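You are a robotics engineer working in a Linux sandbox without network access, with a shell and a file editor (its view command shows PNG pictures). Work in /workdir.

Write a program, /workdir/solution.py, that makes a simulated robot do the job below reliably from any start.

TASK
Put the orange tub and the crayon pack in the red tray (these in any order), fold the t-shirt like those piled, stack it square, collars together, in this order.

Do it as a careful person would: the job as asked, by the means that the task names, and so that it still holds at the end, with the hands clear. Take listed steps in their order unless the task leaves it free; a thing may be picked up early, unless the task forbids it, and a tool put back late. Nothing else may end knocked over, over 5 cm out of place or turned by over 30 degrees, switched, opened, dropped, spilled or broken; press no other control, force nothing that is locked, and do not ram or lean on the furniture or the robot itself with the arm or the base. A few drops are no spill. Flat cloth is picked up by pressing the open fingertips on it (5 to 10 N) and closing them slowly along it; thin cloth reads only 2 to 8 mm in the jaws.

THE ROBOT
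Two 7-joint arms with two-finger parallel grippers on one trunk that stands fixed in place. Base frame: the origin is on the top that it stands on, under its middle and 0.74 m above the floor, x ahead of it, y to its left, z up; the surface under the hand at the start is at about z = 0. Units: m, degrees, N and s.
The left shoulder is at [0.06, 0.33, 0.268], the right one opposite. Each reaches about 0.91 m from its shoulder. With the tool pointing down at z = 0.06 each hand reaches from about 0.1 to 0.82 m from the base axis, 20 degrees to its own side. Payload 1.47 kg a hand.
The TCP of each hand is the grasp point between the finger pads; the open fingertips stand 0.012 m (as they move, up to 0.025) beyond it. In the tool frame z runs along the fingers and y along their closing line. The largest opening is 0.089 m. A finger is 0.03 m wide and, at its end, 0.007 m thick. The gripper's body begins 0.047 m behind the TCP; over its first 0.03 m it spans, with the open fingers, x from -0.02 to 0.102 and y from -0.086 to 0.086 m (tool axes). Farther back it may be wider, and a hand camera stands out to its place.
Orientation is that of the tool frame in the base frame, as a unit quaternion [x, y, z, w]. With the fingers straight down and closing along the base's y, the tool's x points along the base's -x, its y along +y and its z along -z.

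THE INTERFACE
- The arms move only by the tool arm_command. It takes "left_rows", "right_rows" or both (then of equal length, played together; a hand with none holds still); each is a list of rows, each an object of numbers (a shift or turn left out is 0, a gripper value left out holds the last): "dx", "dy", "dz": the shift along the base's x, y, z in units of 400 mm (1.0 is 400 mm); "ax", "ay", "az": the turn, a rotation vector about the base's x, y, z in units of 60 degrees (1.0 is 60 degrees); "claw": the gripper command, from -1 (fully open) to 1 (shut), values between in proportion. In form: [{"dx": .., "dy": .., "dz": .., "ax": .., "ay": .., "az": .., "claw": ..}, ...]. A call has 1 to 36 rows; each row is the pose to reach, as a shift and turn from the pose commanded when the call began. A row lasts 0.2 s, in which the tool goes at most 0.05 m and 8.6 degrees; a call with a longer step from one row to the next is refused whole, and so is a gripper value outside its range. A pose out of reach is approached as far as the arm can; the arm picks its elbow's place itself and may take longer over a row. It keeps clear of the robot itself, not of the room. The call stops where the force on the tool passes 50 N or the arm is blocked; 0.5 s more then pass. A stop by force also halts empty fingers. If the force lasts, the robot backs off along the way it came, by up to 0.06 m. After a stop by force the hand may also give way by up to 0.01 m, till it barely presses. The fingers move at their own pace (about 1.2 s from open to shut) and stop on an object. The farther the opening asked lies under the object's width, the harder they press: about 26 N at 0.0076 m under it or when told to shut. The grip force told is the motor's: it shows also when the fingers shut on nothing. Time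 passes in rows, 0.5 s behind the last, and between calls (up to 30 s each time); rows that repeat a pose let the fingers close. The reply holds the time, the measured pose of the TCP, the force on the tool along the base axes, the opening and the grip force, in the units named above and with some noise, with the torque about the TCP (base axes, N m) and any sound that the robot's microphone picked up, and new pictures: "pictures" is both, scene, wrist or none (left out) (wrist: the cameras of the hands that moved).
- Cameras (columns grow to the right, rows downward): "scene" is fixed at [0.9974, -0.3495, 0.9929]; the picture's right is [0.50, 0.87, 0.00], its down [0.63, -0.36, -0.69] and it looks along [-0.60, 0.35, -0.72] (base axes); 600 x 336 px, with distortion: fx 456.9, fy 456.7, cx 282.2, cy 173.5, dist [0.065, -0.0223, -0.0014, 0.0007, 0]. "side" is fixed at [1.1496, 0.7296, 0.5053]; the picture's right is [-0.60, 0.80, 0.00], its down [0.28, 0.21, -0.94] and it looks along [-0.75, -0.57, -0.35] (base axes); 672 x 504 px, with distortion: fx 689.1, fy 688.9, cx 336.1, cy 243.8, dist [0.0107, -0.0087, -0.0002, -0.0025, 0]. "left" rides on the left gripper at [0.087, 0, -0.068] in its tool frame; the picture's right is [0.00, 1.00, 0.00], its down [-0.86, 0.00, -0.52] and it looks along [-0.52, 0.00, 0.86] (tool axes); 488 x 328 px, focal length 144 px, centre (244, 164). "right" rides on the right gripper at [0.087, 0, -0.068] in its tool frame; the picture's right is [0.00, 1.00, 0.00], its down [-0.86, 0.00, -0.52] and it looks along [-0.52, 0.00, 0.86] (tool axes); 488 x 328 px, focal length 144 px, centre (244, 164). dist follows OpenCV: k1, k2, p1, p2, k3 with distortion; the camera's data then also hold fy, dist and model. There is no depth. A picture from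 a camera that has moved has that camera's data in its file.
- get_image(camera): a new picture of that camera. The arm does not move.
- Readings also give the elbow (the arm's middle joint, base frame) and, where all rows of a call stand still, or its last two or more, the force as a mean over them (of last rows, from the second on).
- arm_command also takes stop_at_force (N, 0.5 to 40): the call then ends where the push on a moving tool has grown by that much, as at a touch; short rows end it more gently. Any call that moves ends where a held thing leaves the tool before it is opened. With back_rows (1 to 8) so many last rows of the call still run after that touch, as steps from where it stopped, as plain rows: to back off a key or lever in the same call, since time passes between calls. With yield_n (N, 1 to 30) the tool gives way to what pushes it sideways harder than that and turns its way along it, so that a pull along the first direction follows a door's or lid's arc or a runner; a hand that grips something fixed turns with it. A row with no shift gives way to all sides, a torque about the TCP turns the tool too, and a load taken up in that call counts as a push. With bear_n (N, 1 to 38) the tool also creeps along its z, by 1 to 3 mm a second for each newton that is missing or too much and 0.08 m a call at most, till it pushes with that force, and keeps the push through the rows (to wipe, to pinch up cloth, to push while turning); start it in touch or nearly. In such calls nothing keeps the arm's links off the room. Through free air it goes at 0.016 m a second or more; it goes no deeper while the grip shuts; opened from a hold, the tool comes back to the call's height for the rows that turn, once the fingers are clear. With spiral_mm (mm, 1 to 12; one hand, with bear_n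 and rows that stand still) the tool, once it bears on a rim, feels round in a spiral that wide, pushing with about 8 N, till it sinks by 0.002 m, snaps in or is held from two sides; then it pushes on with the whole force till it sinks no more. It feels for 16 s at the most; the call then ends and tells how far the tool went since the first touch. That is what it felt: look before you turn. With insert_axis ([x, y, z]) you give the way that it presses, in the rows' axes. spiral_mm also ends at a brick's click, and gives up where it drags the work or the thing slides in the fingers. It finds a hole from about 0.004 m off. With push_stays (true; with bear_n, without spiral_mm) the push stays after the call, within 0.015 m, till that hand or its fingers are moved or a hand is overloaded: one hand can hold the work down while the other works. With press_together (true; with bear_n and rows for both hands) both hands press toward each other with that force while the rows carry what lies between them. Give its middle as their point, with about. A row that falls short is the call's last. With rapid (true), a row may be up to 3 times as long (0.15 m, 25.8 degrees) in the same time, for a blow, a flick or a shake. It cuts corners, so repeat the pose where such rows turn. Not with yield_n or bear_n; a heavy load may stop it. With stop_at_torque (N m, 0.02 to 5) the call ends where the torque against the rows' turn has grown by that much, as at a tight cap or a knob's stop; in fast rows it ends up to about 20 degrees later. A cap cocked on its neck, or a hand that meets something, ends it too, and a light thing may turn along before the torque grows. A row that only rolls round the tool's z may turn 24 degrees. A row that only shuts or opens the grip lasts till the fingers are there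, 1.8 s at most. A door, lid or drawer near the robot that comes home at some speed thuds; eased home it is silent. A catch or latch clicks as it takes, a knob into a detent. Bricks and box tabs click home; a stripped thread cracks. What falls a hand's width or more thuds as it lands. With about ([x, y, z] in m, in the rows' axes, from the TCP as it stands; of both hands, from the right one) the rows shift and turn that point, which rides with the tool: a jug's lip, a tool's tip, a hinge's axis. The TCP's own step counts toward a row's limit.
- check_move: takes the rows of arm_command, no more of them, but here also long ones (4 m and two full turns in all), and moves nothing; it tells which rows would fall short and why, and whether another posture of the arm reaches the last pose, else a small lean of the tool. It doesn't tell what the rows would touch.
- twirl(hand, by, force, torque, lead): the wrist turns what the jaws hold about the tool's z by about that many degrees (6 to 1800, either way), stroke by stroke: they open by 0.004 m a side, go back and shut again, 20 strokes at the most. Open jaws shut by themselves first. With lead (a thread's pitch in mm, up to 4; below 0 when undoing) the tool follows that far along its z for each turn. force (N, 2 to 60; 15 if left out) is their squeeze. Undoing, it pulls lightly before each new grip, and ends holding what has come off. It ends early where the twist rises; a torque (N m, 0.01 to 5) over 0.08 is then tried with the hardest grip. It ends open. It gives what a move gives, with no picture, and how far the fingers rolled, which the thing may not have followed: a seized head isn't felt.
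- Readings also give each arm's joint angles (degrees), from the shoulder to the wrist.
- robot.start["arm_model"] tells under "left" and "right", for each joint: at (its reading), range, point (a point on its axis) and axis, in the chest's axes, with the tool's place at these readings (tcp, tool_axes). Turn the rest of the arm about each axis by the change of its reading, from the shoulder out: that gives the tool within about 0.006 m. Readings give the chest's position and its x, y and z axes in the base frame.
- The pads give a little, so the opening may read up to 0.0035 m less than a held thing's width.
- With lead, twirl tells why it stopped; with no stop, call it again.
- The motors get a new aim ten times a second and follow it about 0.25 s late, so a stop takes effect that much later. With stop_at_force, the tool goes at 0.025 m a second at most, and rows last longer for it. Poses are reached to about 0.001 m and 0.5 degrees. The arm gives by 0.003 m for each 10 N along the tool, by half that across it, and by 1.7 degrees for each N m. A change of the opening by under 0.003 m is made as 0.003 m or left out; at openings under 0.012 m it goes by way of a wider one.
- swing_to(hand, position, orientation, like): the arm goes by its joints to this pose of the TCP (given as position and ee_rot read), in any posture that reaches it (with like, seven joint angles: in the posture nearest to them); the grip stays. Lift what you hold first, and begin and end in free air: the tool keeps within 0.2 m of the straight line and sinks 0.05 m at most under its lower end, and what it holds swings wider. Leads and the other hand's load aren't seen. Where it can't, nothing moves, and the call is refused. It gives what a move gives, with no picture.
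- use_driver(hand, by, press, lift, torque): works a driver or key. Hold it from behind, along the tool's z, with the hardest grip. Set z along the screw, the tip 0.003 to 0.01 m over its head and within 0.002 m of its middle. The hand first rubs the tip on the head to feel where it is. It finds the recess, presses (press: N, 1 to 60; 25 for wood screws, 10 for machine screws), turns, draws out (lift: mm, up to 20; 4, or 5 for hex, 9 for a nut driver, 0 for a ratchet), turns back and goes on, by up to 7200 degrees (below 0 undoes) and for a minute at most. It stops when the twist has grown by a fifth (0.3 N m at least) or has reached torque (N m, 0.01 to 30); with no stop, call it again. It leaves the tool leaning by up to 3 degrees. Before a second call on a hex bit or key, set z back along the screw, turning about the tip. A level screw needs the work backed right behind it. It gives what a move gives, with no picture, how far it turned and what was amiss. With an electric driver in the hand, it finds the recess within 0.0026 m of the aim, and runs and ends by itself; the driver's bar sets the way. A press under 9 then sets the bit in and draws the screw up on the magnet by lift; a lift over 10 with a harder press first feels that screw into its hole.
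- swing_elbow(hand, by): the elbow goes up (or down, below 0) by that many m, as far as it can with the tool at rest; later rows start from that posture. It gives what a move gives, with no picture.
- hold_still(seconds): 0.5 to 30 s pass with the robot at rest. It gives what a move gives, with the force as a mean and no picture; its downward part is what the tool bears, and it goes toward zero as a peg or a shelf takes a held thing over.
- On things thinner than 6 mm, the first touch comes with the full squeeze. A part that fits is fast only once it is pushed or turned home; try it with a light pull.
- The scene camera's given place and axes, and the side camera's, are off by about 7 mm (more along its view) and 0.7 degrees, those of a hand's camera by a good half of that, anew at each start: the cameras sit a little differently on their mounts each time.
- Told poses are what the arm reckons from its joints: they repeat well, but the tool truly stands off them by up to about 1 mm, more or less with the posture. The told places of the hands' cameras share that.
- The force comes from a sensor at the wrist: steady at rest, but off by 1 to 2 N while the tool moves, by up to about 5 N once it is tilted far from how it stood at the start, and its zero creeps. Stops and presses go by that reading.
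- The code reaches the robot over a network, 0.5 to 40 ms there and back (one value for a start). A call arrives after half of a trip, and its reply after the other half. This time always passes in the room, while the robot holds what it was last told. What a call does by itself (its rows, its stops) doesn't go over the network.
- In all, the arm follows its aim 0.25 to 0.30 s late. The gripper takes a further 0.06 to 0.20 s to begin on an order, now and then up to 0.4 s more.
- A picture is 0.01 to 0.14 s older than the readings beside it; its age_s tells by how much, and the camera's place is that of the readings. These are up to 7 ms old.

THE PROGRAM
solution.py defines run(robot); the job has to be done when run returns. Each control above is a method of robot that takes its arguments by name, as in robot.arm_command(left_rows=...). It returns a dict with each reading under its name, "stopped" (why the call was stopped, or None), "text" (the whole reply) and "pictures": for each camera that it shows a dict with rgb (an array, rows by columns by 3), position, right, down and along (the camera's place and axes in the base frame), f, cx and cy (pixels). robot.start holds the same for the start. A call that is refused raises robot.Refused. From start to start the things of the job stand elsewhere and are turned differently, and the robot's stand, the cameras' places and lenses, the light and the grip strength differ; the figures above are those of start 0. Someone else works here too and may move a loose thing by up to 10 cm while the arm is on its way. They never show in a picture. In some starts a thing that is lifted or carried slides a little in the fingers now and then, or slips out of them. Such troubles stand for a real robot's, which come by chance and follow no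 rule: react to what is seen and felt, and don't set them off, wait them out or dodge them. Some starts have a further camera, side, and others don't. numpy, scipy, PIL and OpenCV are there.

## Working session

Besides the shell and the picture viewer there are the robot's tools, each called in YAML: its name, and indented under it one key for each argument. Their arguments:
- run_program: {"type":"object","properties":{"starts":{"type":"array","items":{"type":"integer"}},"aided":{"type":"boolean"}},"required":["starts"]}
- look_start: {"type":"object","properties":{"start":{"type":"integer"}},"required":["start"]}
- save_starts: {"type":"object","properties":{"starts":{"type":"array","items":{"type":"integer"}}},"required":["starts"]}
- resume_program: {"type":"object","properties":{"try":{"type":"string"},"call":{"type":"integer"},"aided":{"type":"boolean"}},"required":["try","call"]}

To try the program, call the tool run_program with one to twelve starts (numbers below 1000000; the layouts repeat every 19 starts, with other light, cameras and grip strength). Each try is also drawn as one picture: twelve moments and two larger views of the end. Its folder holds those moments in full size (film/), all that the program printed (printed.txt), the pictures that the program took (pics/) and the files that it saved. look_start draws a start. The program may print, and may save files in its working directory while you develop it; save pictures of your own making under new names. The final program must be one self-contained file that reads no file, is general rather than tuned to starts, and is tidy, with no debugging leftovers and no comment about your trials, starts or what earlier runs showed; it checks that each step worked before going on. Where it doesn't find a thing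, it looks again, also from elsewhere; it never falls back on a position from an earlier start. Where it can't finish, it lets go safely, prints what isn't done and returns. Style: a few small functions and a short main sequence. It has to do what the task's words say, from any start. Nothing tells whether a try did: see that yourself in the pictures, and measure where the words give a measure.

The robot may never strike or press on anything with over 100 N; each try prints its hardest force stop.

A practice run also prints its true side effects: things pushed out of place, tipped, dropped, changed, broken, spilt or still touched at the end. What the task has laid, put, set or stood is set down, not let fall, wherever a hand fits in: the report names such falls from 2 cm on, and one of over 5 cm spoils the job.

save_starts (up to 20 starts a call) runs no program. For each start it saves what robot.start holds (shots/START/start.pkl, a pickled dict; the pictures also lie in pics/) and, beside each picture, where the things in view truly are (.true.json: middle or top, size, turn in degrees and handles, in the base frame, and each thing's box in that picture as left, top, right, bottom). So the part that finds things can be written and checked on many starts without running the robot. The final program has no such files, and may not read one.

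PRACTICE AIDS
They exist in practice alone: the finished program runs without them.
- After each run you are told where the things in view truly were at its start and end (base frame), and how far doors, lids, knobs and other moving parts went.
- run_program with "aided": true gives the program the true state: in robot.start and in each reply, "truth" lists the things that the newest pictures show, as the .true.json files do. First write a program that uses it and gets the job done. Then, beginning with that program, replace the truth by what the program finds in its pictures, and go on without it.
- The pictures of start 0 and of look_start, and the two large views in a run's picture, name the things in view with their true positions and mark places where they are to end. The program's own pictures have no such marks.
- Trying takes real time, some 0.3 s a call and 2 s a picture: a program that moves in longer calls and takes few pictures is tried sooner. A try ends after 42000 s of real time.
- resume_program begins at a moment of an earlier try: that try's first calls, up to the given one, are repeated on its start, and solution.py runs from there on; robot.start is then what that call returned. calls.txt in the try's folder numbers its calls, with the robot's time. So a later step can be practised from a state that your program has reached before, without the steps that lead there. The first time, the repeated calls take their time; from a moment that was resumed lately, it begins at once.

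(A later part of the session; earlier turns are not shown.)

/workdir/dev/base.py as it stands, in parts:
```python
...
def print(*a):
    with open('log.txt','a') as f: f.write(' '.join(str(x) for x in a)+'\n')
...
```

```bash
cd /workdir; cat dev/p0_head.py dev/p1_motion.py dev/p2_vision.py dev/p3_tray.py dev/p4_cloth.py
```

```text
"""Put the tub and the crayon pack in the tray, fold the t-shirt and stack it on its pile."""
from dataclasses import dataclass

import cv2
import numpy as np
from scipy.optimize import least_squares
from scipy.spatial import cKDTree
from scipy.spatial.transform import Rotation

# The robot (m, degrees).
HANDS = ("left", "right")
SHOULDER = {"left": np.array([0.06, 0.33]), "right": np.array([0.06, -0.33])}
POSTS = (SHOULDER["left"], SHOULDER["right"], np.zeros(2))  # both columns and the trunk
OPEN = 0.089
TIP = 0.025  # shut fingertips beyond the TCP
CAMERA_IN_TOOL = np.array([0.087, 0.0, -0.068])
REACH = (0.21, 0.695)  # of an upright hand at the table, from its shoulder

# The things: length, width and height, and the range of their hue.
SIZE = {"tub": (0.044, 0.044, 0.042), "pack": (0.07, 0.04, 0.022), "tray": (0.17, 0.11, 0.03)}
HUE = {"tray": (-15, 13), "tub": (16, 36), "pack": (42, 64), "cloth": (200, 240)}


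class Trouble(Exception):
    """A step did not work out."""


def heading(degrees):
    return np.array([np.cos(np.radians(degrees)), np.sin(np.radians(degrees))])


def bearing(vector):
    return float(np.degrees(np.arctan2(vector[1], vector[0])))


def wrap(degrees, period=360):
    return (degrees + period / 2) % period - period / 2


def distance(a, b):
    return float(np.linalg.norm(np.asarray(a)[:2] - np.asarray(b)[:2]))


# ---------------------------------------------------------------- motion

def pose(xy, z, yaw, tilt=0.0, roll=0.0):
    """A hand's pose as six numbers. The camera looks towards yaw; tilt swings the fingertips
    that way too, roll swings them to the left of it."""
    return np.array([xy[0], xy[1], z, yaw, tilt, roll], float)


def rotation(p):
    return Rotation.from_euler("ZYX", [p[3], -p[4], p[5]], degrees=True) * Rotation.from_quat([0, 1, 0, 0])


def wrist_yaw(hand, xy, yaw):
    """The same yaw, counted so that the last joint stays inside its range."""
    middle = bearing(np.asarray(xy) - SHOULDER[hand]) + (180 if hand == "left" else -180)
    return middle + wrap(yaw - middle)


class Arms:
    """Moves the hands to absolute poses and keeps the newest readings."""

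    def __init__(self, robot):
        self.robot, self.reply = robot, robot.start
        self.at = {hand: self.measured(hand) for hand in HANDS}

    def measured(self, hand):
        turn = Rotation.from_quat(self.reply[hand + "_ee_rot"]) * Rotation.from_quat([0, 1, 0, 0]).inv()
        yaw, pitch, roll = turn.as_euler("ZYX", degrees=True)
        x, y, z = self.reply[hand + "_position"]
        return pose((x, y), z, wrist_yaw(hand, (x, y), yaw), -pitch, roll)

    def opening(self, hand):
        return self.reply[hand + "_opening"]

    def row(self, hand, p, opening=None):
        shift = (p[:3] - self.at[hand][:3]) / 0.4
        turn = (rotation(p) * rotation(self.at[hand]).inv()).as_rotvec(degrees=True) / 60
        row = dict(zip(("dx", "dy", "dz", "ax", "ay", "az"), map(float, [*shift, *turn])))
        if opening is not None:
            row["claw"] = float(np.clip(1 - 2 * opening / OPEN, -1, 1))
        return row

    def play(self, paths, openings, **options):
        """Runs one pose and one opening a row. True if nothing stopped it and the hands arrived."""
        for first in range(0, len(openings), 36):
            part = slice(first, first + 36)
            rows = {hand + "_rows": [self.row(hand, *step) for step in zip(path[part], openings[part])]
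                    for hand, path in paths.items()}
            self.reply = self.robot.arm_command(**rows, **options)
            arrived = not self.reply["stopped"]
            for hand, path in paths.items():
                self.at[hand] = path[part][-1].copy()
                miss = np.linalg.norm(self.at[hand][:3] - self.reply[hand + "_position"])
                if self.reply["stopped"] or "bear_n" in options or miss > 0.01:
                    self.at[hand] = self.measured(hand)
                arrived &= miss < 0.02
            if not arrived:
                return False
        return True

    def move(self, *stops, step=0.045, turn=8.0, opening=None, rest=0, **options):
        """Goes through the stops, each a dict of poses by hand, on straight lines."""
        paths = {hand: [self.at[hand]] for hand in stops[0]}
        for stop in stops:
            legs = {hand: stop[hand] - path[-1] for hand, path in paths.items()}
            count = max(max(np.linalg.norm(leg[:3]) / step, np.linalg.norm(leg[3:]) / turn) for leg in legs.values())
            count = max(1, int(np.ceil(count)))
            for hand, path in paths.items():
                path.extend(np.linspace(path[-1], stop[hand], count + 1)[1:])
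        paths = {hand: path[1:] + path[-1:] * rest for hand, path in paths.items()}
        return self.play(paths, [opening] * len(next(iter(paths.values()))), **options)

    def go(self, *stops, **options):
        """A move that has to arrive."""
        if not self.move(*stops, **options):
            raise Trouble(self.reply["stopped"] or "a pose was out of reach")

    def jaws(self, hands, *openings, **options):
        return self.play({hand: [self.at[hand]] * len(openings) for hand in hands}, openings, **options)

    def raised(self, hand, z):
        p = self.at[hand].copy()
        p[2] = max(p[2], z)
        return p

    def swing(self, hand, p):
        """Goes to the pose by the joints, into the posture with the elbow up and off the wall."""
        side, way = (-1 if hand == "left" else 1), bearing(p[:2] - SHOULDER[hand])
        like = [side * way, -15, 0, 125, 0, 70, wrap(180 - side * (p[3] - way))]
        self.reply = self.robot.swing_to(hand=hand, position=p[:3].tolist(), like=[float(q) for q in like],
                                         orientation=rotation(p).as_quat().tolist())
        self.at[hand] = self.measured(hand)

    def picture(self, camera):
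        return self.robot.get_image(camera=camera)["pictures"][camera]


# ---------------------------------------------------------------- vision

def project(cam, points):
    rays = np.asarray(points, float) - cam["position"]
    depth = np.maximum(rays @ cam["along"], 1e-3)
    return np.stack([cam["f"] * (rays @ cam["right"]) / depth + cam["cx"],
                     cam["f"] * (rays @ cam["down"]) / depth + cam["cy"]], -1)


def on_level(cam, pixels, z):
    """Where the pixels' rays meet the level z; far away for those that don't."""
    x, y = ((np.asarray(pixels, float) - [cam["cx"], cam["cy"]]) / cam["f"]).T
    rays = np.asarray(cam["along"]) + np.multiply.outer(x, cam["right"]) + np.multiply.outer(y, cam["down"])
    length = (cam["position"][2] - z) / np.maximum(-rays[..., 2], 1e-3)
    return cam["position"][:2] + rays[..., :2] * length[..., None]


def colours(cam):
    """Hue, saturation and value, with the pale table top taken as grey of value 0.7."""
    rgb = cv2.GaussianBlur(np.asarray(cam["rgb"], np.float32) / 255, (0, 0), 0.7)
    _, saturation, value = cv2.split(cv2.cvtColor(rgb, cv2.COLOR_RGB2HSV))
    pale = saturation <= max(0.3, np.percentile(saturation, 5))
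    pale &= value >= np.percentile(value[pale], 60)
    return cv2.split(cv2.cvtColor(0.7 * rgb / np.median(rgb[pale], 0), cv2.COLOR_RGB2HSV))


def colour_mask(cam, name):
    hue, saturation, value = colours(cam)
    low, high = HUE[name]
    mask = ((hue - low) % 360 < high - low) & (saturation > (0.25 if name == "cloth" else 0.4)) & (value > 0.17)
    return cv2.medianBlur(mask.astype(np.uint8), 3)


@dataclass
class Thing:
    xy: np.ndarray
    yaw: float  # of its length
    size: tuple
    misfit: float = 0.0
    round: bool = False

    def outline(self):
        along, across = heading(self.yaw) * self.size[0] / 2, heading(self.yaw + 90) * self.size[1] / 2
        if self.round:
            return self.xy + heading(np.arange(0, 360, 15)).T * self.size[0] / 2
        return self.xy + np.array([along + across, along - across, -along - across, across - along])

    def depth_of(self, xy):
        """How far the point lies inside the outline (below 0: outside)."""
        return cv2.pointPolygonTest(np.float32(self.outline() * 1000), tuple(np.multiply(xy, 1000.0)), True) / 1000


def fit_solid(cam, pixels, size, is_round):
    """Places a box or an upright, tapered tub on the table so that its silhouette is the pixels' hull."""
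    ways = heading(np.arange(0, 360, 10))
    seen = (pixels @ ways).max(0) + 0.8
    guess = on_level(cam, pixels.mean(0), size[2] * 0.7)
    scale = np.linalg.norm(np.append(guess, size[2]) - cam["position"]) / cam["f"]

    def misses(x):
        rim = Thing(x[:2], x[2], size, round=is_round).outline()
        foot = x[:2] + (rim - x[:2]) * (0.8 if is_round else 1.0)
        corners = [(*xy, size[2]) for xy in rim] + [(*xy, 0.002) for xy in foot]
        return ((project(cam, corners) @ ways).max(0) - seen) * scale

    fits = [least_squares(misses, [*guess, yaw], x_scale=[0.01, 0.01, 20], loss="soft_l1", f_scale=0.002, max_nfev=25)
            for yaw in ([0] if is_round else [0, 60, 120])]
    best = min(fits, key=lambda fit: fit.cost)
    return Thing(best.x[:2], best.x[2], size, float(np.sqrt(np.mean(best.fun ** 2))), is_round)


def find_solid(cam, name):
    """The tub, the pack or the tray in a hand's picture, or None."""
    mask, size = colour_mask(cam, name), SIZE[name]
    count, labels = cv2.connectedComponents(cv2.dilate(mask, np.ones((5, 5), np.uint8)))
    shapes = [(size, name == "tub")]
    if name != "tray":
        shapes.append(((size[0], size[2], size[1]), False))  # fallen on its side
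    found = []
    for label in range(1, count):
        pixels = np.argwhere((labels == label) & (mask > 0))[:, ::-1]
        spread = on_level(cam, pixels, size[2])
        cut = pixels.min() < 1 or (pixels.max(0) > np.array(mask.shape[::-1]) - 2).any()
        if len(pixels) < 30 or cut or distance(spread.mean(0), cam["position"]) > 0.55:
            continue
        if 0.5 * size[1] < np.ptp(spread, axis=0).max() < 3 * size[0]:
            for rank, shape in enumerate(shapes):
                thing = fit_solid(cam, cv2.convexHull(np.int32(pixels))[:, 0].astype(float), *shape)
                found.append((thing.misfit + 0.001 * rank, thing))
    best = min(found, key=lambda entry: entry[0], default=(1, None))
    return best[1] if best[0] < 0.004 + 0.03 * size[0] else None


def view_pose(hand, xy, height, yaw, tilt=-15.0):
    """The pose that puts the hand's camera at that height over xy."""
    p = pose(xy, height, yaw, tilt)
    p[:3] -= rotation(p).apply(CAMERA_IN_TOOL)
    p[3] = wrist_yaw(hand, p[:2], yaw)
    return p


# ---------------------------------------------------------------- into the tray

TRAY_VIEWS = (((0.22, 0.06), -45), ((0.22, -0.08), -135), ((0.38, 0.12), -45), ((0.2, 0.15), -10))


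def survey(arms):
    """Finds the tray, the tub and the pack with the right hand's camera, from more places if need be."""
    things = {}
    for xy, yaw in TRAY_VIEWS:
        arms.move({"right": arms.raised("right", 0.12)}, {"right": view_pose("right", xy, 0.36, yaw)},
                  opening=OPEN, rest=1)
        cam = arms.picture("right")
        for name in SIZE:
            things[name] = things.get(name) or find_solid(cam, name)
        if all(things.values()):
            return things
    raise Trouble("not found: " + ", ".join(name for name, thing in things.items() if not thing))


def post_clearance(xy, yaw):
    """How far the hand's body and its camera keep from the robot's columns and trunk."""
    parts = [xy - 0.10 * heading(yaw), xy + 0.05 * heading(yaw), xy + 0.07 * heading(yaw + 90), xy + 0.07 * heading(yaw - 90)]
    return min(distance(part, post) for part in parts for post in POSTS) - 0.075


def grasp_yaw(thing, others, now):
    """The yaw of the right hand that leaves most room round its fingers, with little turning."""
    def merit(yaw):
        fingers = [thing.xy + side * (thing.size[1] / 2 + 0.02) * heading(yaw + 90) + edge * heading(yaw)
                   for side in (-1, 1) for edge in (-0.015, 0.015)]
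        room = min(-other.depth_of(finger) for other in others for finger in fingers)
        at_joint_end = abs(wrap(yaw - bearing(thing.xy - SHOULDER["right"]))) < 15
        return min(room, 0.025) + 3 * min(post_clearance(thing.xy, yaw), 0.035) - abs(yaw - now) * 3e-5 - at_joint_end

    yaws = np.arange(0, 360, 15) if thing.round else thing.yaw + np.array([0, 180])
    return max((wrist_yaw("right", thing.xy, yaw) for yaw in yaws), key=merit)


def pick_up(arms, name, things):
    """Takes the thing with the right hand. Gives the height of the grip, or None if it isn't held."""
    thing, others = things[name], [other for key, other in things.items() if key != name]
    for _ in range(4):
        yaw = grasp_yaw(thing, others, arms.at["right"][3])
        arms.move({"right": pose(thing.xy, 0.09, yaw)}, opening=OPEN, rest=1)
        thing, before = find_solid(arms.picture("right"), name), thing
        if thing is None:
            return None
        if distance(thing.xy, before.xy) < 0.015 and (thing.round or abs(wrap(thing.yaw - yaw, 180)) < 12):
            break
    else:
        return None
    yaw += 0 if thing.round else wrap(thing.yaw - yaw, 180)
    width, z = thing.size[1], max(0.028, thing.size[2] - 0.008)
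    arms.move({"right": pose(thing.xy, z + 0.04, yaw)}, opening=width + 0.03, rest=1)
    again = find_solid(arms.picture("right"), name)
    if again is None or distance(again.xy, thing.xy) > 0.008:
        return None
    if not arms.move({"right": pose(thing.xy, z, yaw)}, step=0.01, stop_at_force=6):
        return None
    arms.jaws(["right"], width - 0.008)
    if arms.opening("right") < width - 0.006 or not arms.move({"right": pose(thing.xy, z + 0.05, yaw)}, step=0.025):
        return None
    return z


def put_in_tray(arms, name, things):
    """One go at setting the thing down in the free half of the tray."""
    tray, other = things["tray"], things["pack" if name == "tub" else "tub"]
    grip_z = pick_up(arms, name, things)
    if grip_z is not None:
        ends = [tray.xy + side * (0.046 if name == "tub" else 0.036) * heading(tray.yaw) for side in (-1, 1)]
        spot = max(ends, key=lambda end: distance(end, other.xy if tray.depth_of(other.xy) > 0 else things[name].xy))
        yaw = min((wrist_yaw("right", spot, tray.yaw + turn) for turn in (0, 180)),
                  key=lambda yaw: abs(yaw - arms.at["right"][3]))
        if arms.move({"right": pose(spot, grip_z + 0.05, yaw)}, step=0.03):
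            arms.move({"right": pose(spot, grip_z - 0.003, yaw)}, step=0.01, stop_at_force=2.5)
    arms.jaws(["right"], things[name].size[1] + 0.016)


def fill_tray(arms):
    for _ in range(9):
        things = survey(arms)
        todo = [name for name in ("tub", "pack") if things["tray"].depth_of(things[name].xy) < 0.015]
        if not todo:
            return things["tray"]
        put_in_tray(arms, todo[0], things)
    raise Trouble("not in the tray: " + ", ".join(todo))


# ---------------------------------------------------------------- seeing cloth

class Sheet:
    """An outline of cloth in its own axes: v runs towards the collar, u to the right of that."""

    def __init__(self, outline, axis):
        self.outline, self.axis = outline, axis
        self.u, self.v = outline @ heading(axis - 90), outline @ heading(axis)

    def point(self, u, v):
        return u * heading(self.axis - 90) + v * heading(self.axis)

    def across(self, v):
        """The left and the right edge at v."""
        near = np.abs(self.v - v) < max(0.003, np.abs(self.v - v).min() + 0.001)
        return np.array([self.u[near].min(), self.u[near].max()])

    def along(self, u):
        """The bottom and the top edge at u."""
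        near = np.abs(self.u - u) < max(0.003, np.abs(self.u - u).min() + 0.001)
        return np.array([self.v[near].min(), self.v[near].max()])

    def squared(self, first, last):
        """The same outline with its axis along the sides, between two distances from the bottom."""
        levels = self.v.min() + np.linspace(first, last, 15)
        slope = np.polyfit(levels, [self.across(v).mean() for v in levels], 1)[0]
        return Sheet(self.outline, self.axis - np.degrees(np.arctan(slope)))


def area(outline):
    return cv2.contourArea(np.float32(outline))


def cloth_outlines(cam, z):
    """The outlines of all cloth that lies whole in the picture, on the level z, the largest first."""
    outlines = []
    for contour in cv2.findContours(colour_mask(cam, "cloth"), cv2.RETR_EXTERNAL, cv2.CHAIN_APPROX_NONE)[0]:
        outline = on_level(cam, contour[:, 0], z)
        if len(outline) > 60 and area(outline) > 0.015 and np.linalg.norm(outline - cam["position"][:2], axis=1).max() < 0.8:
            steps = np.append(0, np.cumsum(np.linalg.norm(np.diff(outline, axis=0), axis=1) + 1e-9))
            even = np.arange(0, steps[-1], 0.002)
            outlines.append(np.column_stack([np.interp(even, steps, column) for column in outline.T]))
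    return sorted(outlines, key=area, reverse=True)


def mirror_axis(outline):
    """The direction of the outline's line of symmetry (either way), and how far it is from symmetric."""
    points = outline[::3] - outline.mean(0)
    tree = cKDTree(points)
    misfit = [tree.query(points - 2 * np.outer(points @ heading(a + 90), heading(a + 90)))[0].mean() for a in range(180)]
    return float(np.argmin(misfit)), min(misfit)


def open_shirt(outline):
    axis, _ = mirror_axis(outline)
    sheet = Sheet(outline, axis)
    if sheet.v[sheet.u.argmax()] < (sheet.v.min() + sheet.v.max()) / 2:  # the sleeves are at the collar's end
        sheet = Sheet(outline, axis + 180)
    return sheet.squared(0.03, 0.2)


def look_at_cloth(arms, xy, yaw, height=0.46, z=0.004):
    arms.go({hand: arms.raised(hand, 0.1) for hand in HANDS},
            {"left": view_pose("left", xy, height, yaw, -12), "right": pose((0.34, -0.12), 0.2, -45)}, opening=OPEN, rest=1)
    return min(cloth_outlines(arms.picture("left"), z), key=lambda outline: distance(outline.mean(0), xy))
```

```bash
cd /workdir; cat dev/dbg.py dev/e5.py; cat tools/mk.sh tools/sheet.py tools/geo.py
```

```text
import time as _t
def log(*a):
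    with open('log.txt','a') as f: f.write(' '.join(str(np.round(x,4).tolist()) if isinstance(x,(np.ndarray,np.floating,float)) else str(x) for x in a)+'\n')
_U=np.array([.7071,.7071]);_V=np.array([-.7071,.7071]);_O=np.array([0.6155,0.1625])
S=lambda u,v:_O+u*_U+v*_V
UV=lambda p:np.array([(np.array(p[:2])-_O)@_U,(np.array(p[:2])-_O)@_V])
class Spy:
    def __init__(s,robot): s.r=robot; s.start=robot.start; s.Refused=robot.Refused; s.n=0; s.truth={}; s.note(robot.start)
    def note(s,o):
        for t in (o.get('truth') or []):
            if not(t['name'].startswith('folded') and t['centre'][2]<0.02): s.truth[t['name']]=t
    def __getattr__(s,k):
        def f(**kw):
            t=_t.time(); o=getattr(s.r,k)(**kw); s.n+=1; s.note(o)
            if k in('arm_command','swing_to','hold_still'):
                hs=[h for h in HANDS if h+'_rows' in kw or kw.get('hand')==h]
                log(f"[{s.n}] t={o['clock']} {_t.time()-t:.0f}s",*[f"{h[0].upper()} uv{np.round(UV(o[h+'_position']),3).tolist()} z{o[h+'_position'][2]} F{o[h+'_ft_force']} op{o[h+'_opening']} g{o[h+'_grasp_force']}" for h in hs],('eL%s q%s'%(np.round(UV(o['left_elbow']),2).tolist(),[int(q) for q in o['left_joint angles']]) if 'left' in hs else ''),(o['stopped'] or '')[:130])
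            else: log(f"[{s.n}] {k} {kw.get('camera','')}")
            return o
        return f
def watch(arms,*cams):
    for c in cams or ('scene','side'):
        if c in arms.robot.start['pictures'] or c in ('scene','left','right'):
            try: arms.picture(c)
            except Exception as e: log('nopic',c)
_fs=find_solid
def find_solid(cam,name):
    t=_fs(cam,name); log('   found',name,t and (np.round(t.xy,4).tolist(),round(float(t.yaw),1),t.size[1],round(t.misfit,4))); return t
STARTS= {(0.4082, 0.3198, 0.2786): 0, (0.4211, 0.4833, 0.2539): 1, (0.3624, 0.3912, 0.3394): 2, (0.4447, 0.398, 0.2716): 3, (0.3465, 0.3067, 0.3416): 4, (0.4465, 0.4017, 0.3214): 5, (0.4556, 0.4588, 0.2476): 6, (0.4466, 0.44, 0.2647): 7, (0.4037, 0.3475, 0.2823): 8, (0.4624, 0.4437, 0.2646): 9, (0.3417, 0.3122, 0.3422): 10, (0.3956, 0.4903, 0.3394): 11, (0.4473, 0.4242, 0.3309): 12, (0.452, 0.3728, 0.2591): 13, (0.3655, 0.3928, 0.3082): 14, (0.434, 0.3878, 0.2883): 15, (0.4024, 0.4436, 0.2917): 16, (0.3682, 0.5248, 0.3074): 17, (0.4704, 0.4092, 0.2774): 18}

def which(robot): return STARTS.get(tuple(robot.start['left_position']))
import pickle as _p
_pic=Arms.picture
def _picture(self,camera):
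    c=_pic(self,camera); n=self.robot.n
    cv2.imwrite(f'c{n:03d}_{camera}.png',np.ascontiguousarray(c['rgb'][:,:,::-1]))
    import json; json.dump({k:(np.asarray(v).tolist()) for k,v in c.items() if k!='rgb'},open(f'c{n:03d}_{camera}.json','w'))
    return c
Arms.picture=_picture


def tipped(xy,z,yaw,tilt=0,roll=0):
    """pose whose lowest fingertip corner is at height z, and whose fingertip middle is over xy"""
    p=pose(xy,0,yaw,tilt,roll); r=rotation(p)
    p[:3]-=r.apply([0,0,TIP]); p[2]+=z+0.014*abs(np.sin(np.radians(tilt)))
    return p
def up(p,d): return p+[0,0,d,0,0,0]
def pinch(arms,spots,op,top=0.004,N=7):
    arms.go({h:up(tipped(s[0],top,*s[1:]),0.04) for h,s in spots.items()},opening=op)
    arms.go({h:tipped(s[0],top,*s[1:]) for h,s in spots.items()},step=0.02)
    arms.jaws(list(spots),op,0,bear_n=N)

def fold_under(arms,g0,a0,g1,a1,side,H,P,tilt0=0):
    yaw=lambda h,xy,a: wrist_yaw(h,xy,a+180)
    pinch(arms,{h:(g0[h],yaw(h,g0[h],a0),tilt0 if h=='left' else 0) for h in HANDS},P['op'])
    out=side*heading(a1-90)
    g1={h:g1[h]+(1 if h=='left' else -1)*P['ten']/2*heading(a1) for h in HANDS}
    def at(back,z,rr=0,tl=0): return {h:tipped(g1[h]-out*back,z,yaw(h,g1[h],a1),tl if h=='left' else 0,rr if h=='right' else 0) for h in HANDS}
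    top=at(H,H,25 if side<0 else 0)
    first={h:arms.at[h]+(top[h]-arms.at[h])*[.12,.12,.25,.12,.12,0] for h in HANDS}
    arms.go(first,top,step=P['step'],rest=1); watch(arms,'scene')
    arms.go(at(0.025,0.018),at(0.008,0.008),step=P['step'])
    arms.jaws(HANDS,0.02)
    if P.get('sweep'): arms.go(at(-0.012,0.012),at(-0.012,0.06),step=0.02)
    else: arms.go(at(0.008,0.06),step=0.03)

def sides(arms,P):
    sh=open_shirt(look_at_cloth(arms,(0.45,0.31),315))
    W=P['W']
    l,r=np.mean([sh.across(sh.v.min()+d) for d in (0.05,0.1,0.15,0.2)],0); mid=(l+r)/2
    u=mid-W/2; b,t=sh.along(u); hang=np.ptp(sh.u)/2-W/2
    neck=abs(sh.u[sh.v.argmax()]-mid); flap=(r-l-W)/2
    log('shirt',sh.axis,r-l,np.ptp(sh.u),np.ptp(sh.v),t-b,UV(sh.point(mid,b)),neck)
    g0={'right':sh.point(u,b+0.018),'left':sh.point(u,t-0.02)}
    L=distance(*g0.values())
    a1=108; N=S(-0.216,0.121)
    g1={'right':N,'left':N+heading(a1)*L}
    tilt=next(t for t in range(0,-45,-5) if distance(g0['left']+0.27*np.sin(np.radians(t))*heading(sh.axis),SHOULDER['left'])>0.25)
    log('tilt',tilt)
    fold_under(arms,g0,sh.axis,g1,a1,-1,P['H'],P,tilt)
    c=N+0.21*heading(a1)+0.12*heading(a1-90)
    sh=Sheet(look_at_cloth(arms,c,a1+180),a1)
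    vs=N@heading(a1)+np.linspace(0.02,L-0.02,15); k=np.polyfit(vs,[sh.across(v)[0] for v in vs],1)
    sh=Sheet(sh.outline,a1-np.degrees(np.arctan(k[0]))); v0=N@heading(sh.axis)
    near=np.mean([sh.across(v0+d)[0] for d in np.linspace(0.02,L-0.02,15)])
    log('after1',sh.axis,'near',near-N@heading(sh.axis-90),[np.round(sh.across(v0+d)-near,3).tolist() for d in (0.0,0.1,0.2,0.3,0.38)],np.ptp(sh.v))
    uh=near+W; b=sh.along(uh)[0]
    sel=sh.u>near+W/2; un=sh.u[sel][sh.v[sel].argmax()]; us=un+W/2-neck; t=sh.along(us)[1]
    log('op2 grips',uh-near,us-near,t-b-0.038,L)
    g0={'right':sh.point(uh,b+0.018),'left':sh.point(us,t-0.02)}
    vb=sh.along(near+0.02)[0]+0.018
    g1={'right':sh.point(near+W,vb),'left':sh.point(near+W,vb+L)}
    fold_under(arms,g0,sh.axis,g1,sh.axis,1,hang+0.005,P)
    sh=Sheet(look_at_cloth(arms,c,a1+180),a1).squared(0.03,0.38)
    log('after2',sh.axis,[float(np.round(np.ptp(sh.across(sh.v.min()+d)),3)) for d in (0.02,0.1,0.2,0.3,0.4)],np.ptp(sh.v))
    return sh

def halve(arms,sh,P):
    a=sh.axis; v=sh.v.max()-0.232; l,r=sh.across(v)
    g={'right':sh.point(l+0.018,v),'left':sh.point(r-0.018,v)}
    yaw={'right':wrist_yaw('right',g['right'],a-90),'left':wrist_yaw('left',g['left'],a+90)}
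    arms.go({'left':tipped(g['left'],0.1,yaw['left'],15)},opening=P['op3'])
    pinch(arms,{h:(g[h],yaw[h],15) for h in HANDS},P['op3'],0.009)
    def at(d,z): return {h:tipped(g[h]+d*heading(a)+(0.003 if h=='left' else -0.003)*heading(a-90),z,yaw[h],15) for h in HANDS}
    arms.go(at(0.05,0.235),step=0.03,rest=1); watch(arms)
    arms.go(at(-0.17,0.025),at(-0.19,0.012),step=0.03)
    arms.jaws(HANDS,0.03)
    arms.go(at(-0.205,0.025),at(-0.205,0.07),step=0.025)
    c=(g['left']+g['right'])/2-0.08*heading(a)
    sh=Sheet(look_at_cloth(arms,c,a+90,0.3,0.012),a).squared(0.03,0.18); watch(arms)
    log('after3',sh.axis,[float(np.round(np.ptp(sh.across(sh.v.min()+d)),3)) for d in (0.02,0.07,0.12,0.17)],np.ptp(sh.v))
    return sh

def carry(arms,sh,P,whole=False):
    T=arms.robot.truth['folded blue t-shirt']; pc=np.array(T['centre'][:2]); pa=T['yaw']+90
    a=sh.axis
    v=sh.v.max()-0.232 if whole else sh.v.min()+P['in']; g=sh.point(sh.across(v+0.02).mean(),v)
    yaw=wrist_yaw('left',g,a+90)
    pinch(arms,{'left':(g,yaw,0)},P['opT'],0.012)
    arms.go({'left':tipped(g+0.15*heading(a)*(not whole),0.25,yaw)},step=0.03,rest=1); watch(arms,'scene','side','right')
    y1=wrist_yaw('left',pc,pa+90)
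    at=lambda d,z,t=0,r=0:{'left':tipped(pc+d*heading(pa),z,y1,t,r)}
    arms.go({'left':up(arms.at['left'],0.04)},at(0.11,0.29,-35),step=0.03,rest=1); watch(arms)
    arms.go(at(-0.085,0.075,-30),at(-0.105,0.052,-30),step=0.025)
    arms.jaws(['left'],0.04)
    arms.go(at(-0.125,0.07,-30),at(-0.125,0.13,-35),step=0.025)
    arms.go({'left':view_pose('left',pc,0.3,y1,-28)},opening=OPEN,rest=1); watch(arms,'left','scene','side')

VAR={2:dict(W=0.189,op=0.025,ten=0.015,step=0.03,sweep=1,H=0.17,op3=0.04,opT=0.06,**{'in':0.012}),
     3:dict(W=0.189,op=0.025,ten=0.01,step=0.03,sweep=0,H=0.24,op3=0.04,opT=0.04,**{'in':0.028}),
     4:dict(W=0.178,op=0.03,ten=0.015,step=0.03,sweep=1,H=0.24,op3=0.03,opT=0.06,**{'in':0.012}),
     7:dict(W=0.178,op=0.03,ten=0.01,step=0.03,sweep=0,H=0.21,whole=1,opT=0.07),
     12:dict(W=0.183,op=0.02,ten=0.015,step=0.04,sweep=0,H=0.24,op3=0.05,opT=0.08,**{'in':0.025})}
def run(robot):
    P=VAR[which(robot)]; log(P)
    arms=Arms(Spy(robot))
    try:
        arms.swing('right',pose((0.34,-0.12),0.2,-45))
        arms.swing('left',view_pose('left',(0.45,0.31),0.46,315,-12))
        sh=sides(arms,P)
        if not P.get('whole'): sh=halve(arms,sh,P)
        carry(arms,sh,P,bool(P.get('whole')))
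    except Trouble as e: log('TROUBLE',e)
#!/bin/bash
cd /workdir; cat dev/p[0-8]_*.py dev/dbg.py dev/$1.py > solution.py; python3 -c "import ast;ast.parse(open('solution.py').read())"; date
import sys,cv2,numpy as np,glob,os
# sheet.py out run cols width names...
out,run,cols,w=sys.argv[1],sys.argv[2],int(sys.argv[3]),int(sys.argv[4])
d=glob.glob(f'/workdir/runs/{run}*')[0]
ims=[]
for n in sys.argv[5:]:
    for f in sorted(glob.glob(f'{d}/pics/{n}.png') or glob.glob(f'{d}/{n}.png')):
        im=cv2.imread(f); h=int(w*0.68); s=min(w/im.shape[1],h/im.shape[0])
        im=cv2.resize(im,None,fx=s,fy=s,interpolation=cv2.INTER_CUBIC if s>1 else cv2.INTER_AREA)
        c=np.zeros((h,w,3),np.uint8); c[:im.shape[0],:im.shape[1]]=im[:h,:w]
        cv2.putText(c,os.path.basename(f)[:-4],(4,14),0,0.5,(0,0,255),1); ims.append(c)
while len(ims)%cols: ims.append(ims[0]*0)
cv2.imwrite(out,np.vstack([np.hstack(ims[i:i+cols]) for i in range(0,len(ims),cols)]))
import numpy as np,cv2,pickle,json
def project(cam,P):
    P=np.asarray(P,float)-np.asarray(cam['position'])
    z=P@np.asarray(cam['along']); z=np.where(z>1e-3,z,np.nan)
    x=P@np.asarray(cam['right'])/z; y=P@np.asarray(cam['down'])/z
    if cam.get('dist') is not None:
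        k1,k2,p1,p2,k3=cam['dist']; r=x*x+y*y; g=1+k1*r+k2*r*r+k3*r**3
        bad=r>1.2
        x,y=x*g+2*p1*x*y+p2*(r+2*x*x),y*g+p1*(r+2*y*y)+2*p2*x*y
        x=np.where(bad,np.nan,x)
    return np.stack([cam['f']*x+cam['cx'],cam.get('fy',cam['f'])*y+cam['cy']],-1)
def ortho(cam,c,ang,w,h,res=0.001,z=0.0):
    a=np.radians(ang);U=np.array([np.cos(a),np.sin(a),0]);V=np.array([-np.sin(a),np.cos(a),0])
    u=np.arange(-w/2,w/2,res);v=-np.arange(-h/2,h/2,res)
    P=np.array([c[0],c[1],z])+u[None,:,None]*U+v[:,None,None]*V
    q=np.nan_to_num(project(cam,P),nan=-10).astype(np.float32)
    return cv2.remap(np.ascontiguousarray(cam['rgb']),q[...,0],q[...,1],cv2.INTER_CUBIC)
def loadpic(p):
    cam=json.load(open(p[:-4]+'.json'));cam['rgb']=cv2.imread(p)[:,:,::-1];return cam
def save(p,im): cv2.imwrite(p,np.ascontiguousarray(im[:,:,::-1]))
```

```bash
cd /workdir; ls runs/007_start3 runs/007_start3/film runs/007_start3/pics; cat runs/007_start3/log.txt | cut -c1-330; rm -f out/a.png; python3 tools/sheet.py out/a.png 007_start3 4 480 'film/*'
```

```text
runs/007_start3:
c004_left.json
c004_left.png
c009_scene.json
c009_scene.png
calls.txt
film
film.png
log.txt
pics
printed.txt
solution.py

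runs/007_start3/film:
00_0s.png
01_5s.png
02_5s.png
03_11s.png
04_11s.png
05_17s.png
06_17s.png
07_21s.png
08_21s.png
09_27s.png
10_27s.png
11_27s.png

runs/007_start3/pics:
000_left.json
000_left.png
000_right.json
000_right.png
000_scene.json
000_scene.png
000_side.json
000_side.png
005_left.json
005_left.png
012_scene.json
012_scene.png
{'W': 0.189, 'op': 0.025, 'ten': 0.01, 'step': 0.03, 'sweep': 0, 'H': 0.24, 'op3': 0.04, 'opT': 0.04, 'in': 0.028}
[1] t=1.7 3s R uv[-0.395, -0.004] z0.2001 F[0.2, 0.2, 0.1] op0.0887 g0.0  
[2] t=4.3 4s L uv[-0.013, 0.151] z0.3753 F[-0.4, 0.0, 0.0] op0.0887 g0.1 eL[-0.24, 0.45] q[39, 3, -28, 87, -4, 99, 145] 
[3] t=5.5 2s L uv[-0.013, 0.151] z0.3752 F[0.1, 0.0, -0.1] op0.0887 g0.1 R uv[-0.394, -0.006] z0.2001 F[-0.3, 0.0, 0.1] op0.0887 g0.1 eL[-0.24, 0.45] q[39, 3, -27, 87, -5, 99, 146] 
[4] get_image left
shirt 132.1021 0.3272 0.5119 0.4454 0.4237 [-0.0419, 0.0116] 0.0535
tilt -25
[5] t=8.9 5s L uv[-0.117, 0.409] z0.0726 F[0.4, 0.2, 0.3] op0.0248 g0.0 R uv[-0.134, 0.034] z0.0702 F[0.0, -0.1, 0.2] op0.0245 g0.1 eL[-0.27, 0.61] q[33, -28, -31, 167, -33, 62, 162] 
[6] t=10.8 20s L uv[-0.117, 0.409] z0.0328 F[0.0, 0.1, 0.1] op0.0248 g0.0 R uv[-0.135, 0.033] z0.0298 F[0.1, -0.1, 0.3] op0.0245 g0.1 eL[-0.26, 0.56] q[33, -17, -32, 169, -35, 50, 164] 
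[7] t=16.5 144s L uv[-0.116, 0.41] z0.031 F[0.6, 1.0, 6.4] op0.0043 g3.4 R uv[-0.133, 0.034] z0.0273 F[-0.5, -0.2, 7.0] op0.0036 g4.0 eL[-0.25, 0.56] q[33, -16, -33, 169, -35, 49, 164] 
[8] t=20.6 77s L uv[0.174, 0.361] z0.2628 F[0.4, -0.7, -0.4] op0.0023 g27.6 R uv[-0.016, 0.013] z0.2573 F[-0.8, 2.1, 0.7] op0.0016 g28.1 eL[-0.22, 0.5] q[49, -2, -75, 111, -2, 69, 83] 
[9] get_image scene
[10] t=23.6 51s L uv[-0.032, 0.466] z0.0314 F[1.4, -0.4, 3.2] op0.0023 g27.9 R uv[-0.211, 0.113] z0.0307 F[0.7, 1.2, 4.1] op0.0016 g27.8 eL[-0.29, 0.63] q[14, -27, -62, 170, -49, 32, 106] 
[11] t=25.6 39s L uv[-0.033, 0.466] z0.0304 F[-0.2, 0.0, 0.5] op0.0196 g0.2 R uv[-0.211, 0.113] z0.0319 F[-0.1, -0.2, 0.4] op0.0196 g0.0 eL[-0.29, 0.63] q[14, -27, -62, 170, -49, 32, 107] 
[12] t=27.4 18s L uv[-0.033, 0.468] z0.0512 F[-0.1, 0.3, 0.1] op0.0196 g0.1 R uv[-0.212, 0.114] z0.0516 F[0.3, -0.3, -0.1] op0.0196 g0.0 eL[-0.32, 0.64] q[7, -32, -54, 170, -45, 39, 104] stopped in row 2 (left hand): the arm was blocked (forearm on something outside); the commanded pose is now the measured one
TROUBLE stopped in row 2 (left hand): the arm was blocked (forearm on something outside); the commanded pose is now the measured one
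```

View /workdir/out/a.png

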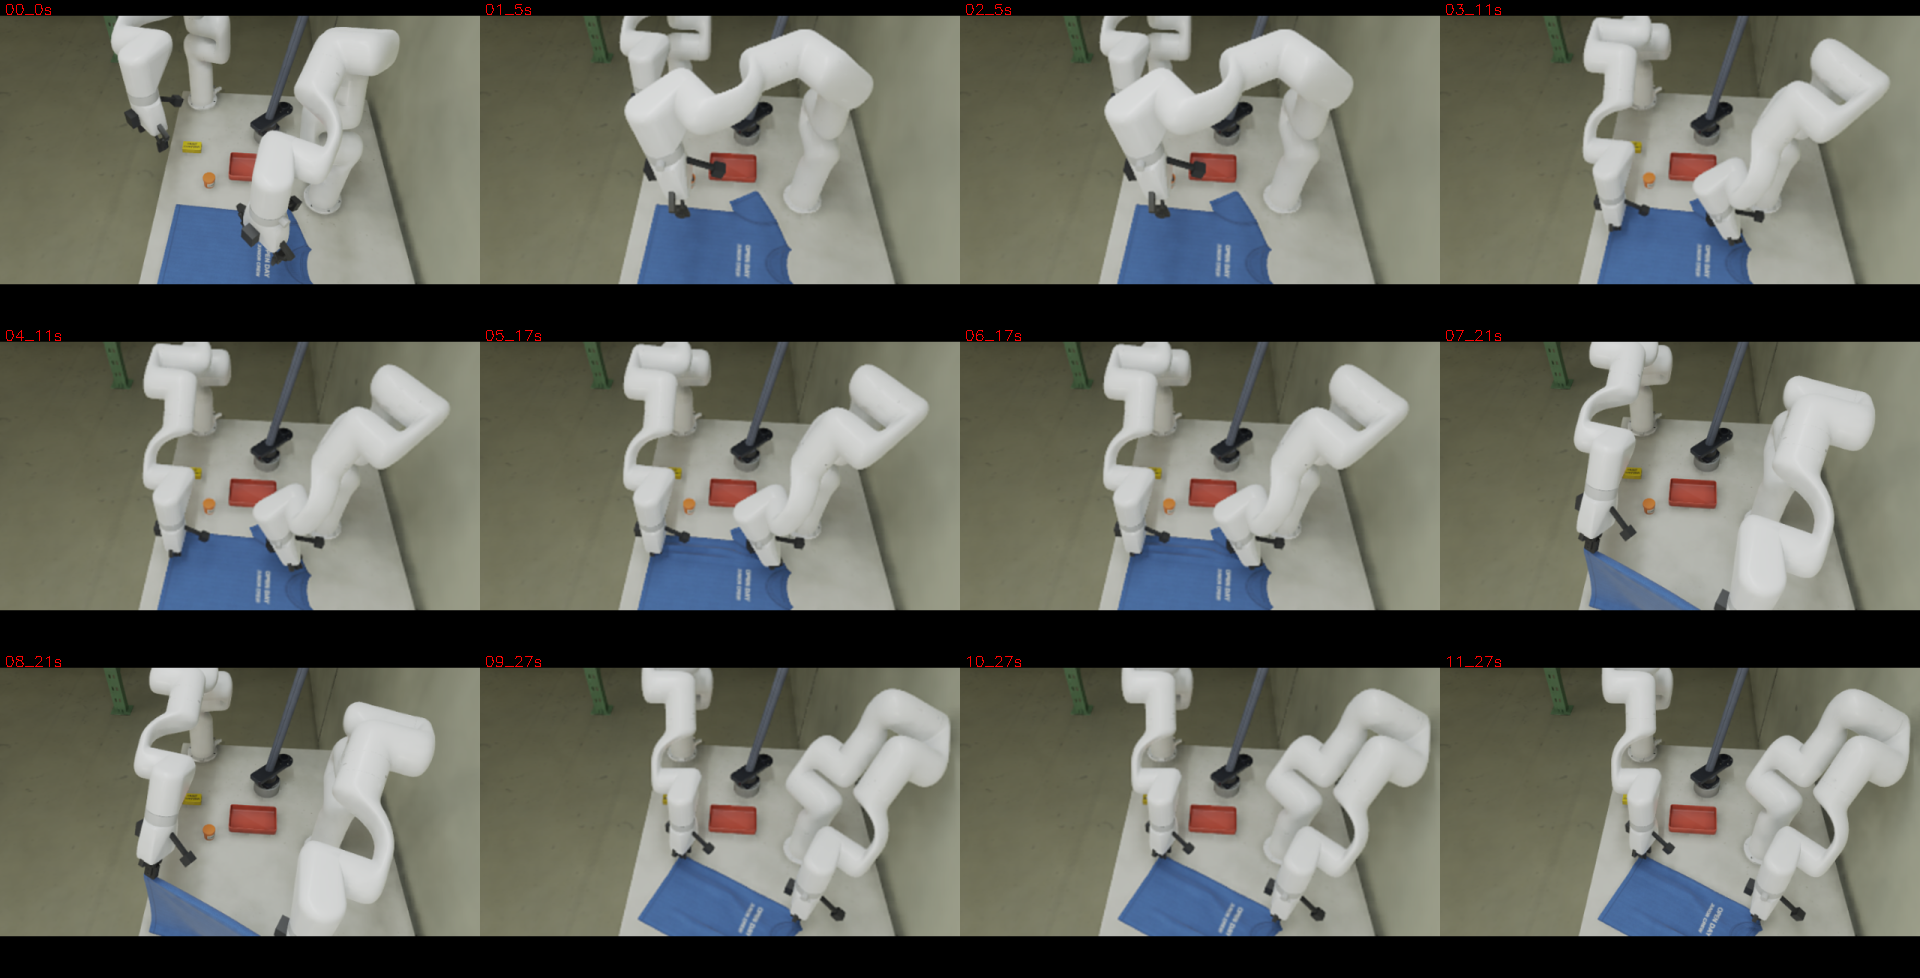

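```bash
cd /workdir; cat runs/006_start13/log.txt | cut -c1-330; python3 - <<'E'
import pickle,numpy as np
s=pickle.load(open('shots/3/start.pkl','rb'))
for j in s['arm_model']['left']['joints'] if 'joints' in s['arm_model']['left'] else [s['arm_model']['left']]: print(j)
print({k:v for k,v in s['arm_model']['left'].items() if k!='joints'})
E
```

```text
{'op': 0.025, 'rows': 1, 'ten': 0.02, 'step': 0.02, 'sweep': 1}
[1] t=2.0 3s R uv[-0.353, 0.009] z0.1999 F[-0.3, -0.1, 0.0] op0.0889 g0.1 
[2] t=7.0 9s L uv[-0.02, 0.301] z0.326 F[0.1, 0.1, 0.9] op0.0889 g0.1 
[3] t=7.8 2s L uv[-0.02, 0.301] z0.3259 F[0.1, 0.2, 1.1] op0.0889 g0.1 R uv[-0.352, 0.009] z0.2 F[-0.1, -0.1, 0.2] op0.0889 g0.1 
[4] t=8.7 1s L uv[-0.021, 0.301] z0.3273 F[0.1, 0.2, 1.1] op0.0889 g0.1 R uv[-0.351, 0.009] z0.2002 F[0.1, 0.1, 0.0] op0.0889 g0.0 
[5] get_image left
shirt 134.6317 0.3256 0.5045 0.442 0.4207 [-0.0142, -0.0121]
[6] t=10.7 4s L uv[-0.106, 0.388] z0.0502 F[-0.2, 0.2, 0.3] op0.0249 g0.0 R uv[-0.107, 0.007] z0.0497 F[0.3, 0.1, 0.1] op0.0253 g0.1 
[7] t=11.7 9s L uv[-0.107, 0.388] z0.0296 F[-0.1, 0.1, 0.5] op0.0249 g0.1 R uv[-0.107, 0.007] z0.0297 F[0.2, -0.1, 0.4] op0.0253 g0.0 
[8] t=17.4 140s L uv[-0.105, 0.387] z0.0271 F[0.2, 0.6, 7.5] op0.0055 g2.6 R uv[-0.105, 0.007] z0.027 F[-0.7, -0.9, 8.1] op0.0004 g22.0 
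[9] t=21.0 112s L uv[0.086, 0.398] z0.1864 F[0.6, -1.7, 0.1] op0.0035 g21.4 R uv[-0.085, 0.034] z0.1845 F[-0.1, 1.6, 0.0] op0.0004 g22.0 
[10] get_image scene
[11] get_image side
[12] t=24.0 109s L uv[-0.053, 0.463] z0.0301 F[1.6, -1.6, 3.3] op0.0035 g21.9 R uv[-0.223, 0.099] z0.0269 F[-0.3, 1.5, 1.1] op0.0004 g21.8 
[13] get_image scene
[14] get_image side
[15] t=25.2 22s L uv[-0.053, 0.463] z0.0297 F[-0.4, -0.5, 3.6] op0.0196 g0.1 R uv[-0.223, 0.099] z0.0272 F[0.1, -0.3, 1.2] op0.0196 g0.0 
[16] t=26.9 17s L uv[-0.083, 0.477] z0.0623 F[0.1, 0.0, 0.2] op0.0196 g0.0 R uv[-0.253, 0.113] z0.0627 F[0.5, 0.5, 1.1] op0.0196 g0.0 stopped in row 5 (left hand): the arm was blocked (forearm on something outside); the commanded pose is now the measured one
[17] t=28.8 3s L uv[-0.085, 0.48] z0.064 F[0.2, 0.1, 0.2] op0.0196 g0.1 R uv[-0.254, 0.113] z0.065 F[0.2, -0.1, 0.0] op0.0196 g0.1 stopped in row 2 (left hand): the arm was blocked (forearm on something outside); the commanded pose is now the measured one
[18] t=30.6 2s L uv[-0.078, 0.471] z0.08 F[0.0, 0.1, 0.2] op0.0889 g0.1 R uv[-0.261, 0.107] z0.0742 F[0.1, -0.1, 0.1] op0.0889 g0.1 stopped in row 3 (left hand): the arm was blocked (forearm on something outside); the commanded pose is now the measured one
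[19] get_image left
[20] get_image scene
[21] get_image side
after1 119.8769 [[0.411, 0.588], [0.413, 0.672], [0.462, 0.466], [0.462, 0.466], [0.462, 0.466]] 0.1958
[22] t=32.9 15s L uv[0.044, 0.416] z0.0651 F[-4.2, 23.6, 2.0] op0.0249 g0.0 R uv[-0.035, 0.231] z0.0542 F[4.6, -23.9, -1.9] op0.0249 g0.0 
[23] t=33.6 10s L uv[0.046, 0.413] z0.0622 F[-8.4, 20.7, 3.7] op0.0249 g0.1 R uv[-0.037, 0.229] z0.0525 F[8.6, -20.6, -2.9] op0.0249 g0.0 
[24] t=35.0 19s L uv[0.047, 0.413] z0.061 F[-7.2, 22.6, 1.7] op0.0 g17.2 R uv[-0.035, 0.23] z0.05 F[7.7, -22.6, 0.1] op0.0 g18.1 
[25] t=36.0 12s L uv[0.042, 0.418] z0.0923 F[-8.0, 37.5, 0.2] op0.0 g17.3 R uv[-0.029, 0.237] z0.0782 F[8.5, -37.4, 0.3] op0.0 g17.9 
[26] get_image scene
[27] get_image side
[28] t=36.8 2s L uv[0.046, 0.413] z0.0869 F[-14.5, 30.9, 4.5] op0.0 g17.8 R uv[-0.033, 0.234] z0.0731 F[14.4, -30.8, -4.2] op0.0 g17.8 
[29] get_image scene
[30] get_image side
[31] t=38.0 2s L uv[0.046, 0.413] z0.0859 F[-15.1, 30.1, 4.2] op0.02 g0.1 R uv[-0.036, 0.233] z0.0732 F[15.6, -30.3, -4.0] op0.02 g0.0 
[32] t=38.7 1s L uv[0.049, 0.406] z0.0804 F[-24.2, 19.1, 8.3] op0.02 g0.1 R uv[-0.044, 0.228] z0.0692 F[23.9, -19.0, -7.9] op0.02 g0.0 
[33] t=39.5 1s L uv[0.049, 0.407] z0.0992 F[-23.1, 19.2, 7.1] op0.02 g0.1 R uv[-0.046, 0.228] z0.0874 F[23.5, -19.4, -7.0] op0.02 g0.0 
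[34] t=42.5 4s L uv[0.005, 0.303] z0.3258 F[0.3, 0.5, 0.8] op0.0889 g0.1 R uv[-0.356, 0.034] z0.2088 F[0.2, -0.3, 0.1] op0.0889 g0.1 
[35] get_image left
[36] get_image scene
[37] get_image side
after2 107.0011 [np.float64(0.151), np.float64(0.246), np.float64(0.235), np.float64(0.298), np.float64(0.25)] 0.4392
{'at': [-54.69, -22.2, 39.04, 126.52, 13.98, 71.45, 157.49], 'range': [[-175.0, 175.0], [-116.0, 118.0], [-175.0, 175.0], [-3.0, 181.0], [-175.0, 175.0], [-95.0, 178.0], [-175.0, 175.0]], 'point': [[0.06, 0.33, 0.0], [0.06, 0.33, 0.0], [-0.004, 0.2396, 0.2713], [0.0448, 0.2513, 0.2867], [0.3745, 0.3666, 0.25], [0.3745, 0.3666, 0.25], [0.4448, 0.3963, 0.1533]], 'axis': [[0.0, 0.0, -1.0], [-0.816, 0.578, 0.0], [0.2184, 0.3084, -0.9258], [-0.2968, 0.9248, 0.238], [-0.8771, -0.3626, 0.315], [-0.3792, 0.9253, 0.009], [0.0004, -0.0095, 1.0]], 'slides': [False, False, False, False, False, False, False], 'tcp': [0.4447, 0.3977, 0.0035], 'tool_axes': [[-1.0, 0.004, 0.0005], [0.004, 0.9999, 0.0095], [-0.0004, 0.0095, -1.0]]}
{'at': [-54.69, -22.2, 39.04, 126.52, 13.98, 71.45, 157.49], 'range': [[-175.0, 175.0], [-116.0, 118.0], [-175.0, 175.0], [-3.0, 181.0], [-175.0, 175.0], [-95.0, 178.0], [-175.0, 175.0]], 'point': [[0.06, 0.33, 0.0], [0.06, 0.33, 0.0], [-0.004, 0.2396, 0.2713], [0.0448, 0.2513, 0.2867], [0.3745, 0.3666, 0.25], [0.3745, 0.3666, 0.25], [0.4448, 0.3963, 0.1533]], 'axis': [[0.0, 0.0, -1.0], [-0.816, 0.578, 0.0], [0.2184, 0.3084, -0.9258], [-0.2968, 0.9248, 0.238], [-0.8771, -0.3626, 0.315], [-0.3792, 0.9253, 0.009], [0.0004, -0.0095, 1.0]], 'slides': [False, False, False, False, False, False, False], 'tcp': [0.4447, 0.3977, 0.0035], 'tool_axes': [[-1.0, 0.004, 0.0005], [0.004, 0.9999, 0.0095], [-0.0004, 0.0095, -1.0]]}
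```

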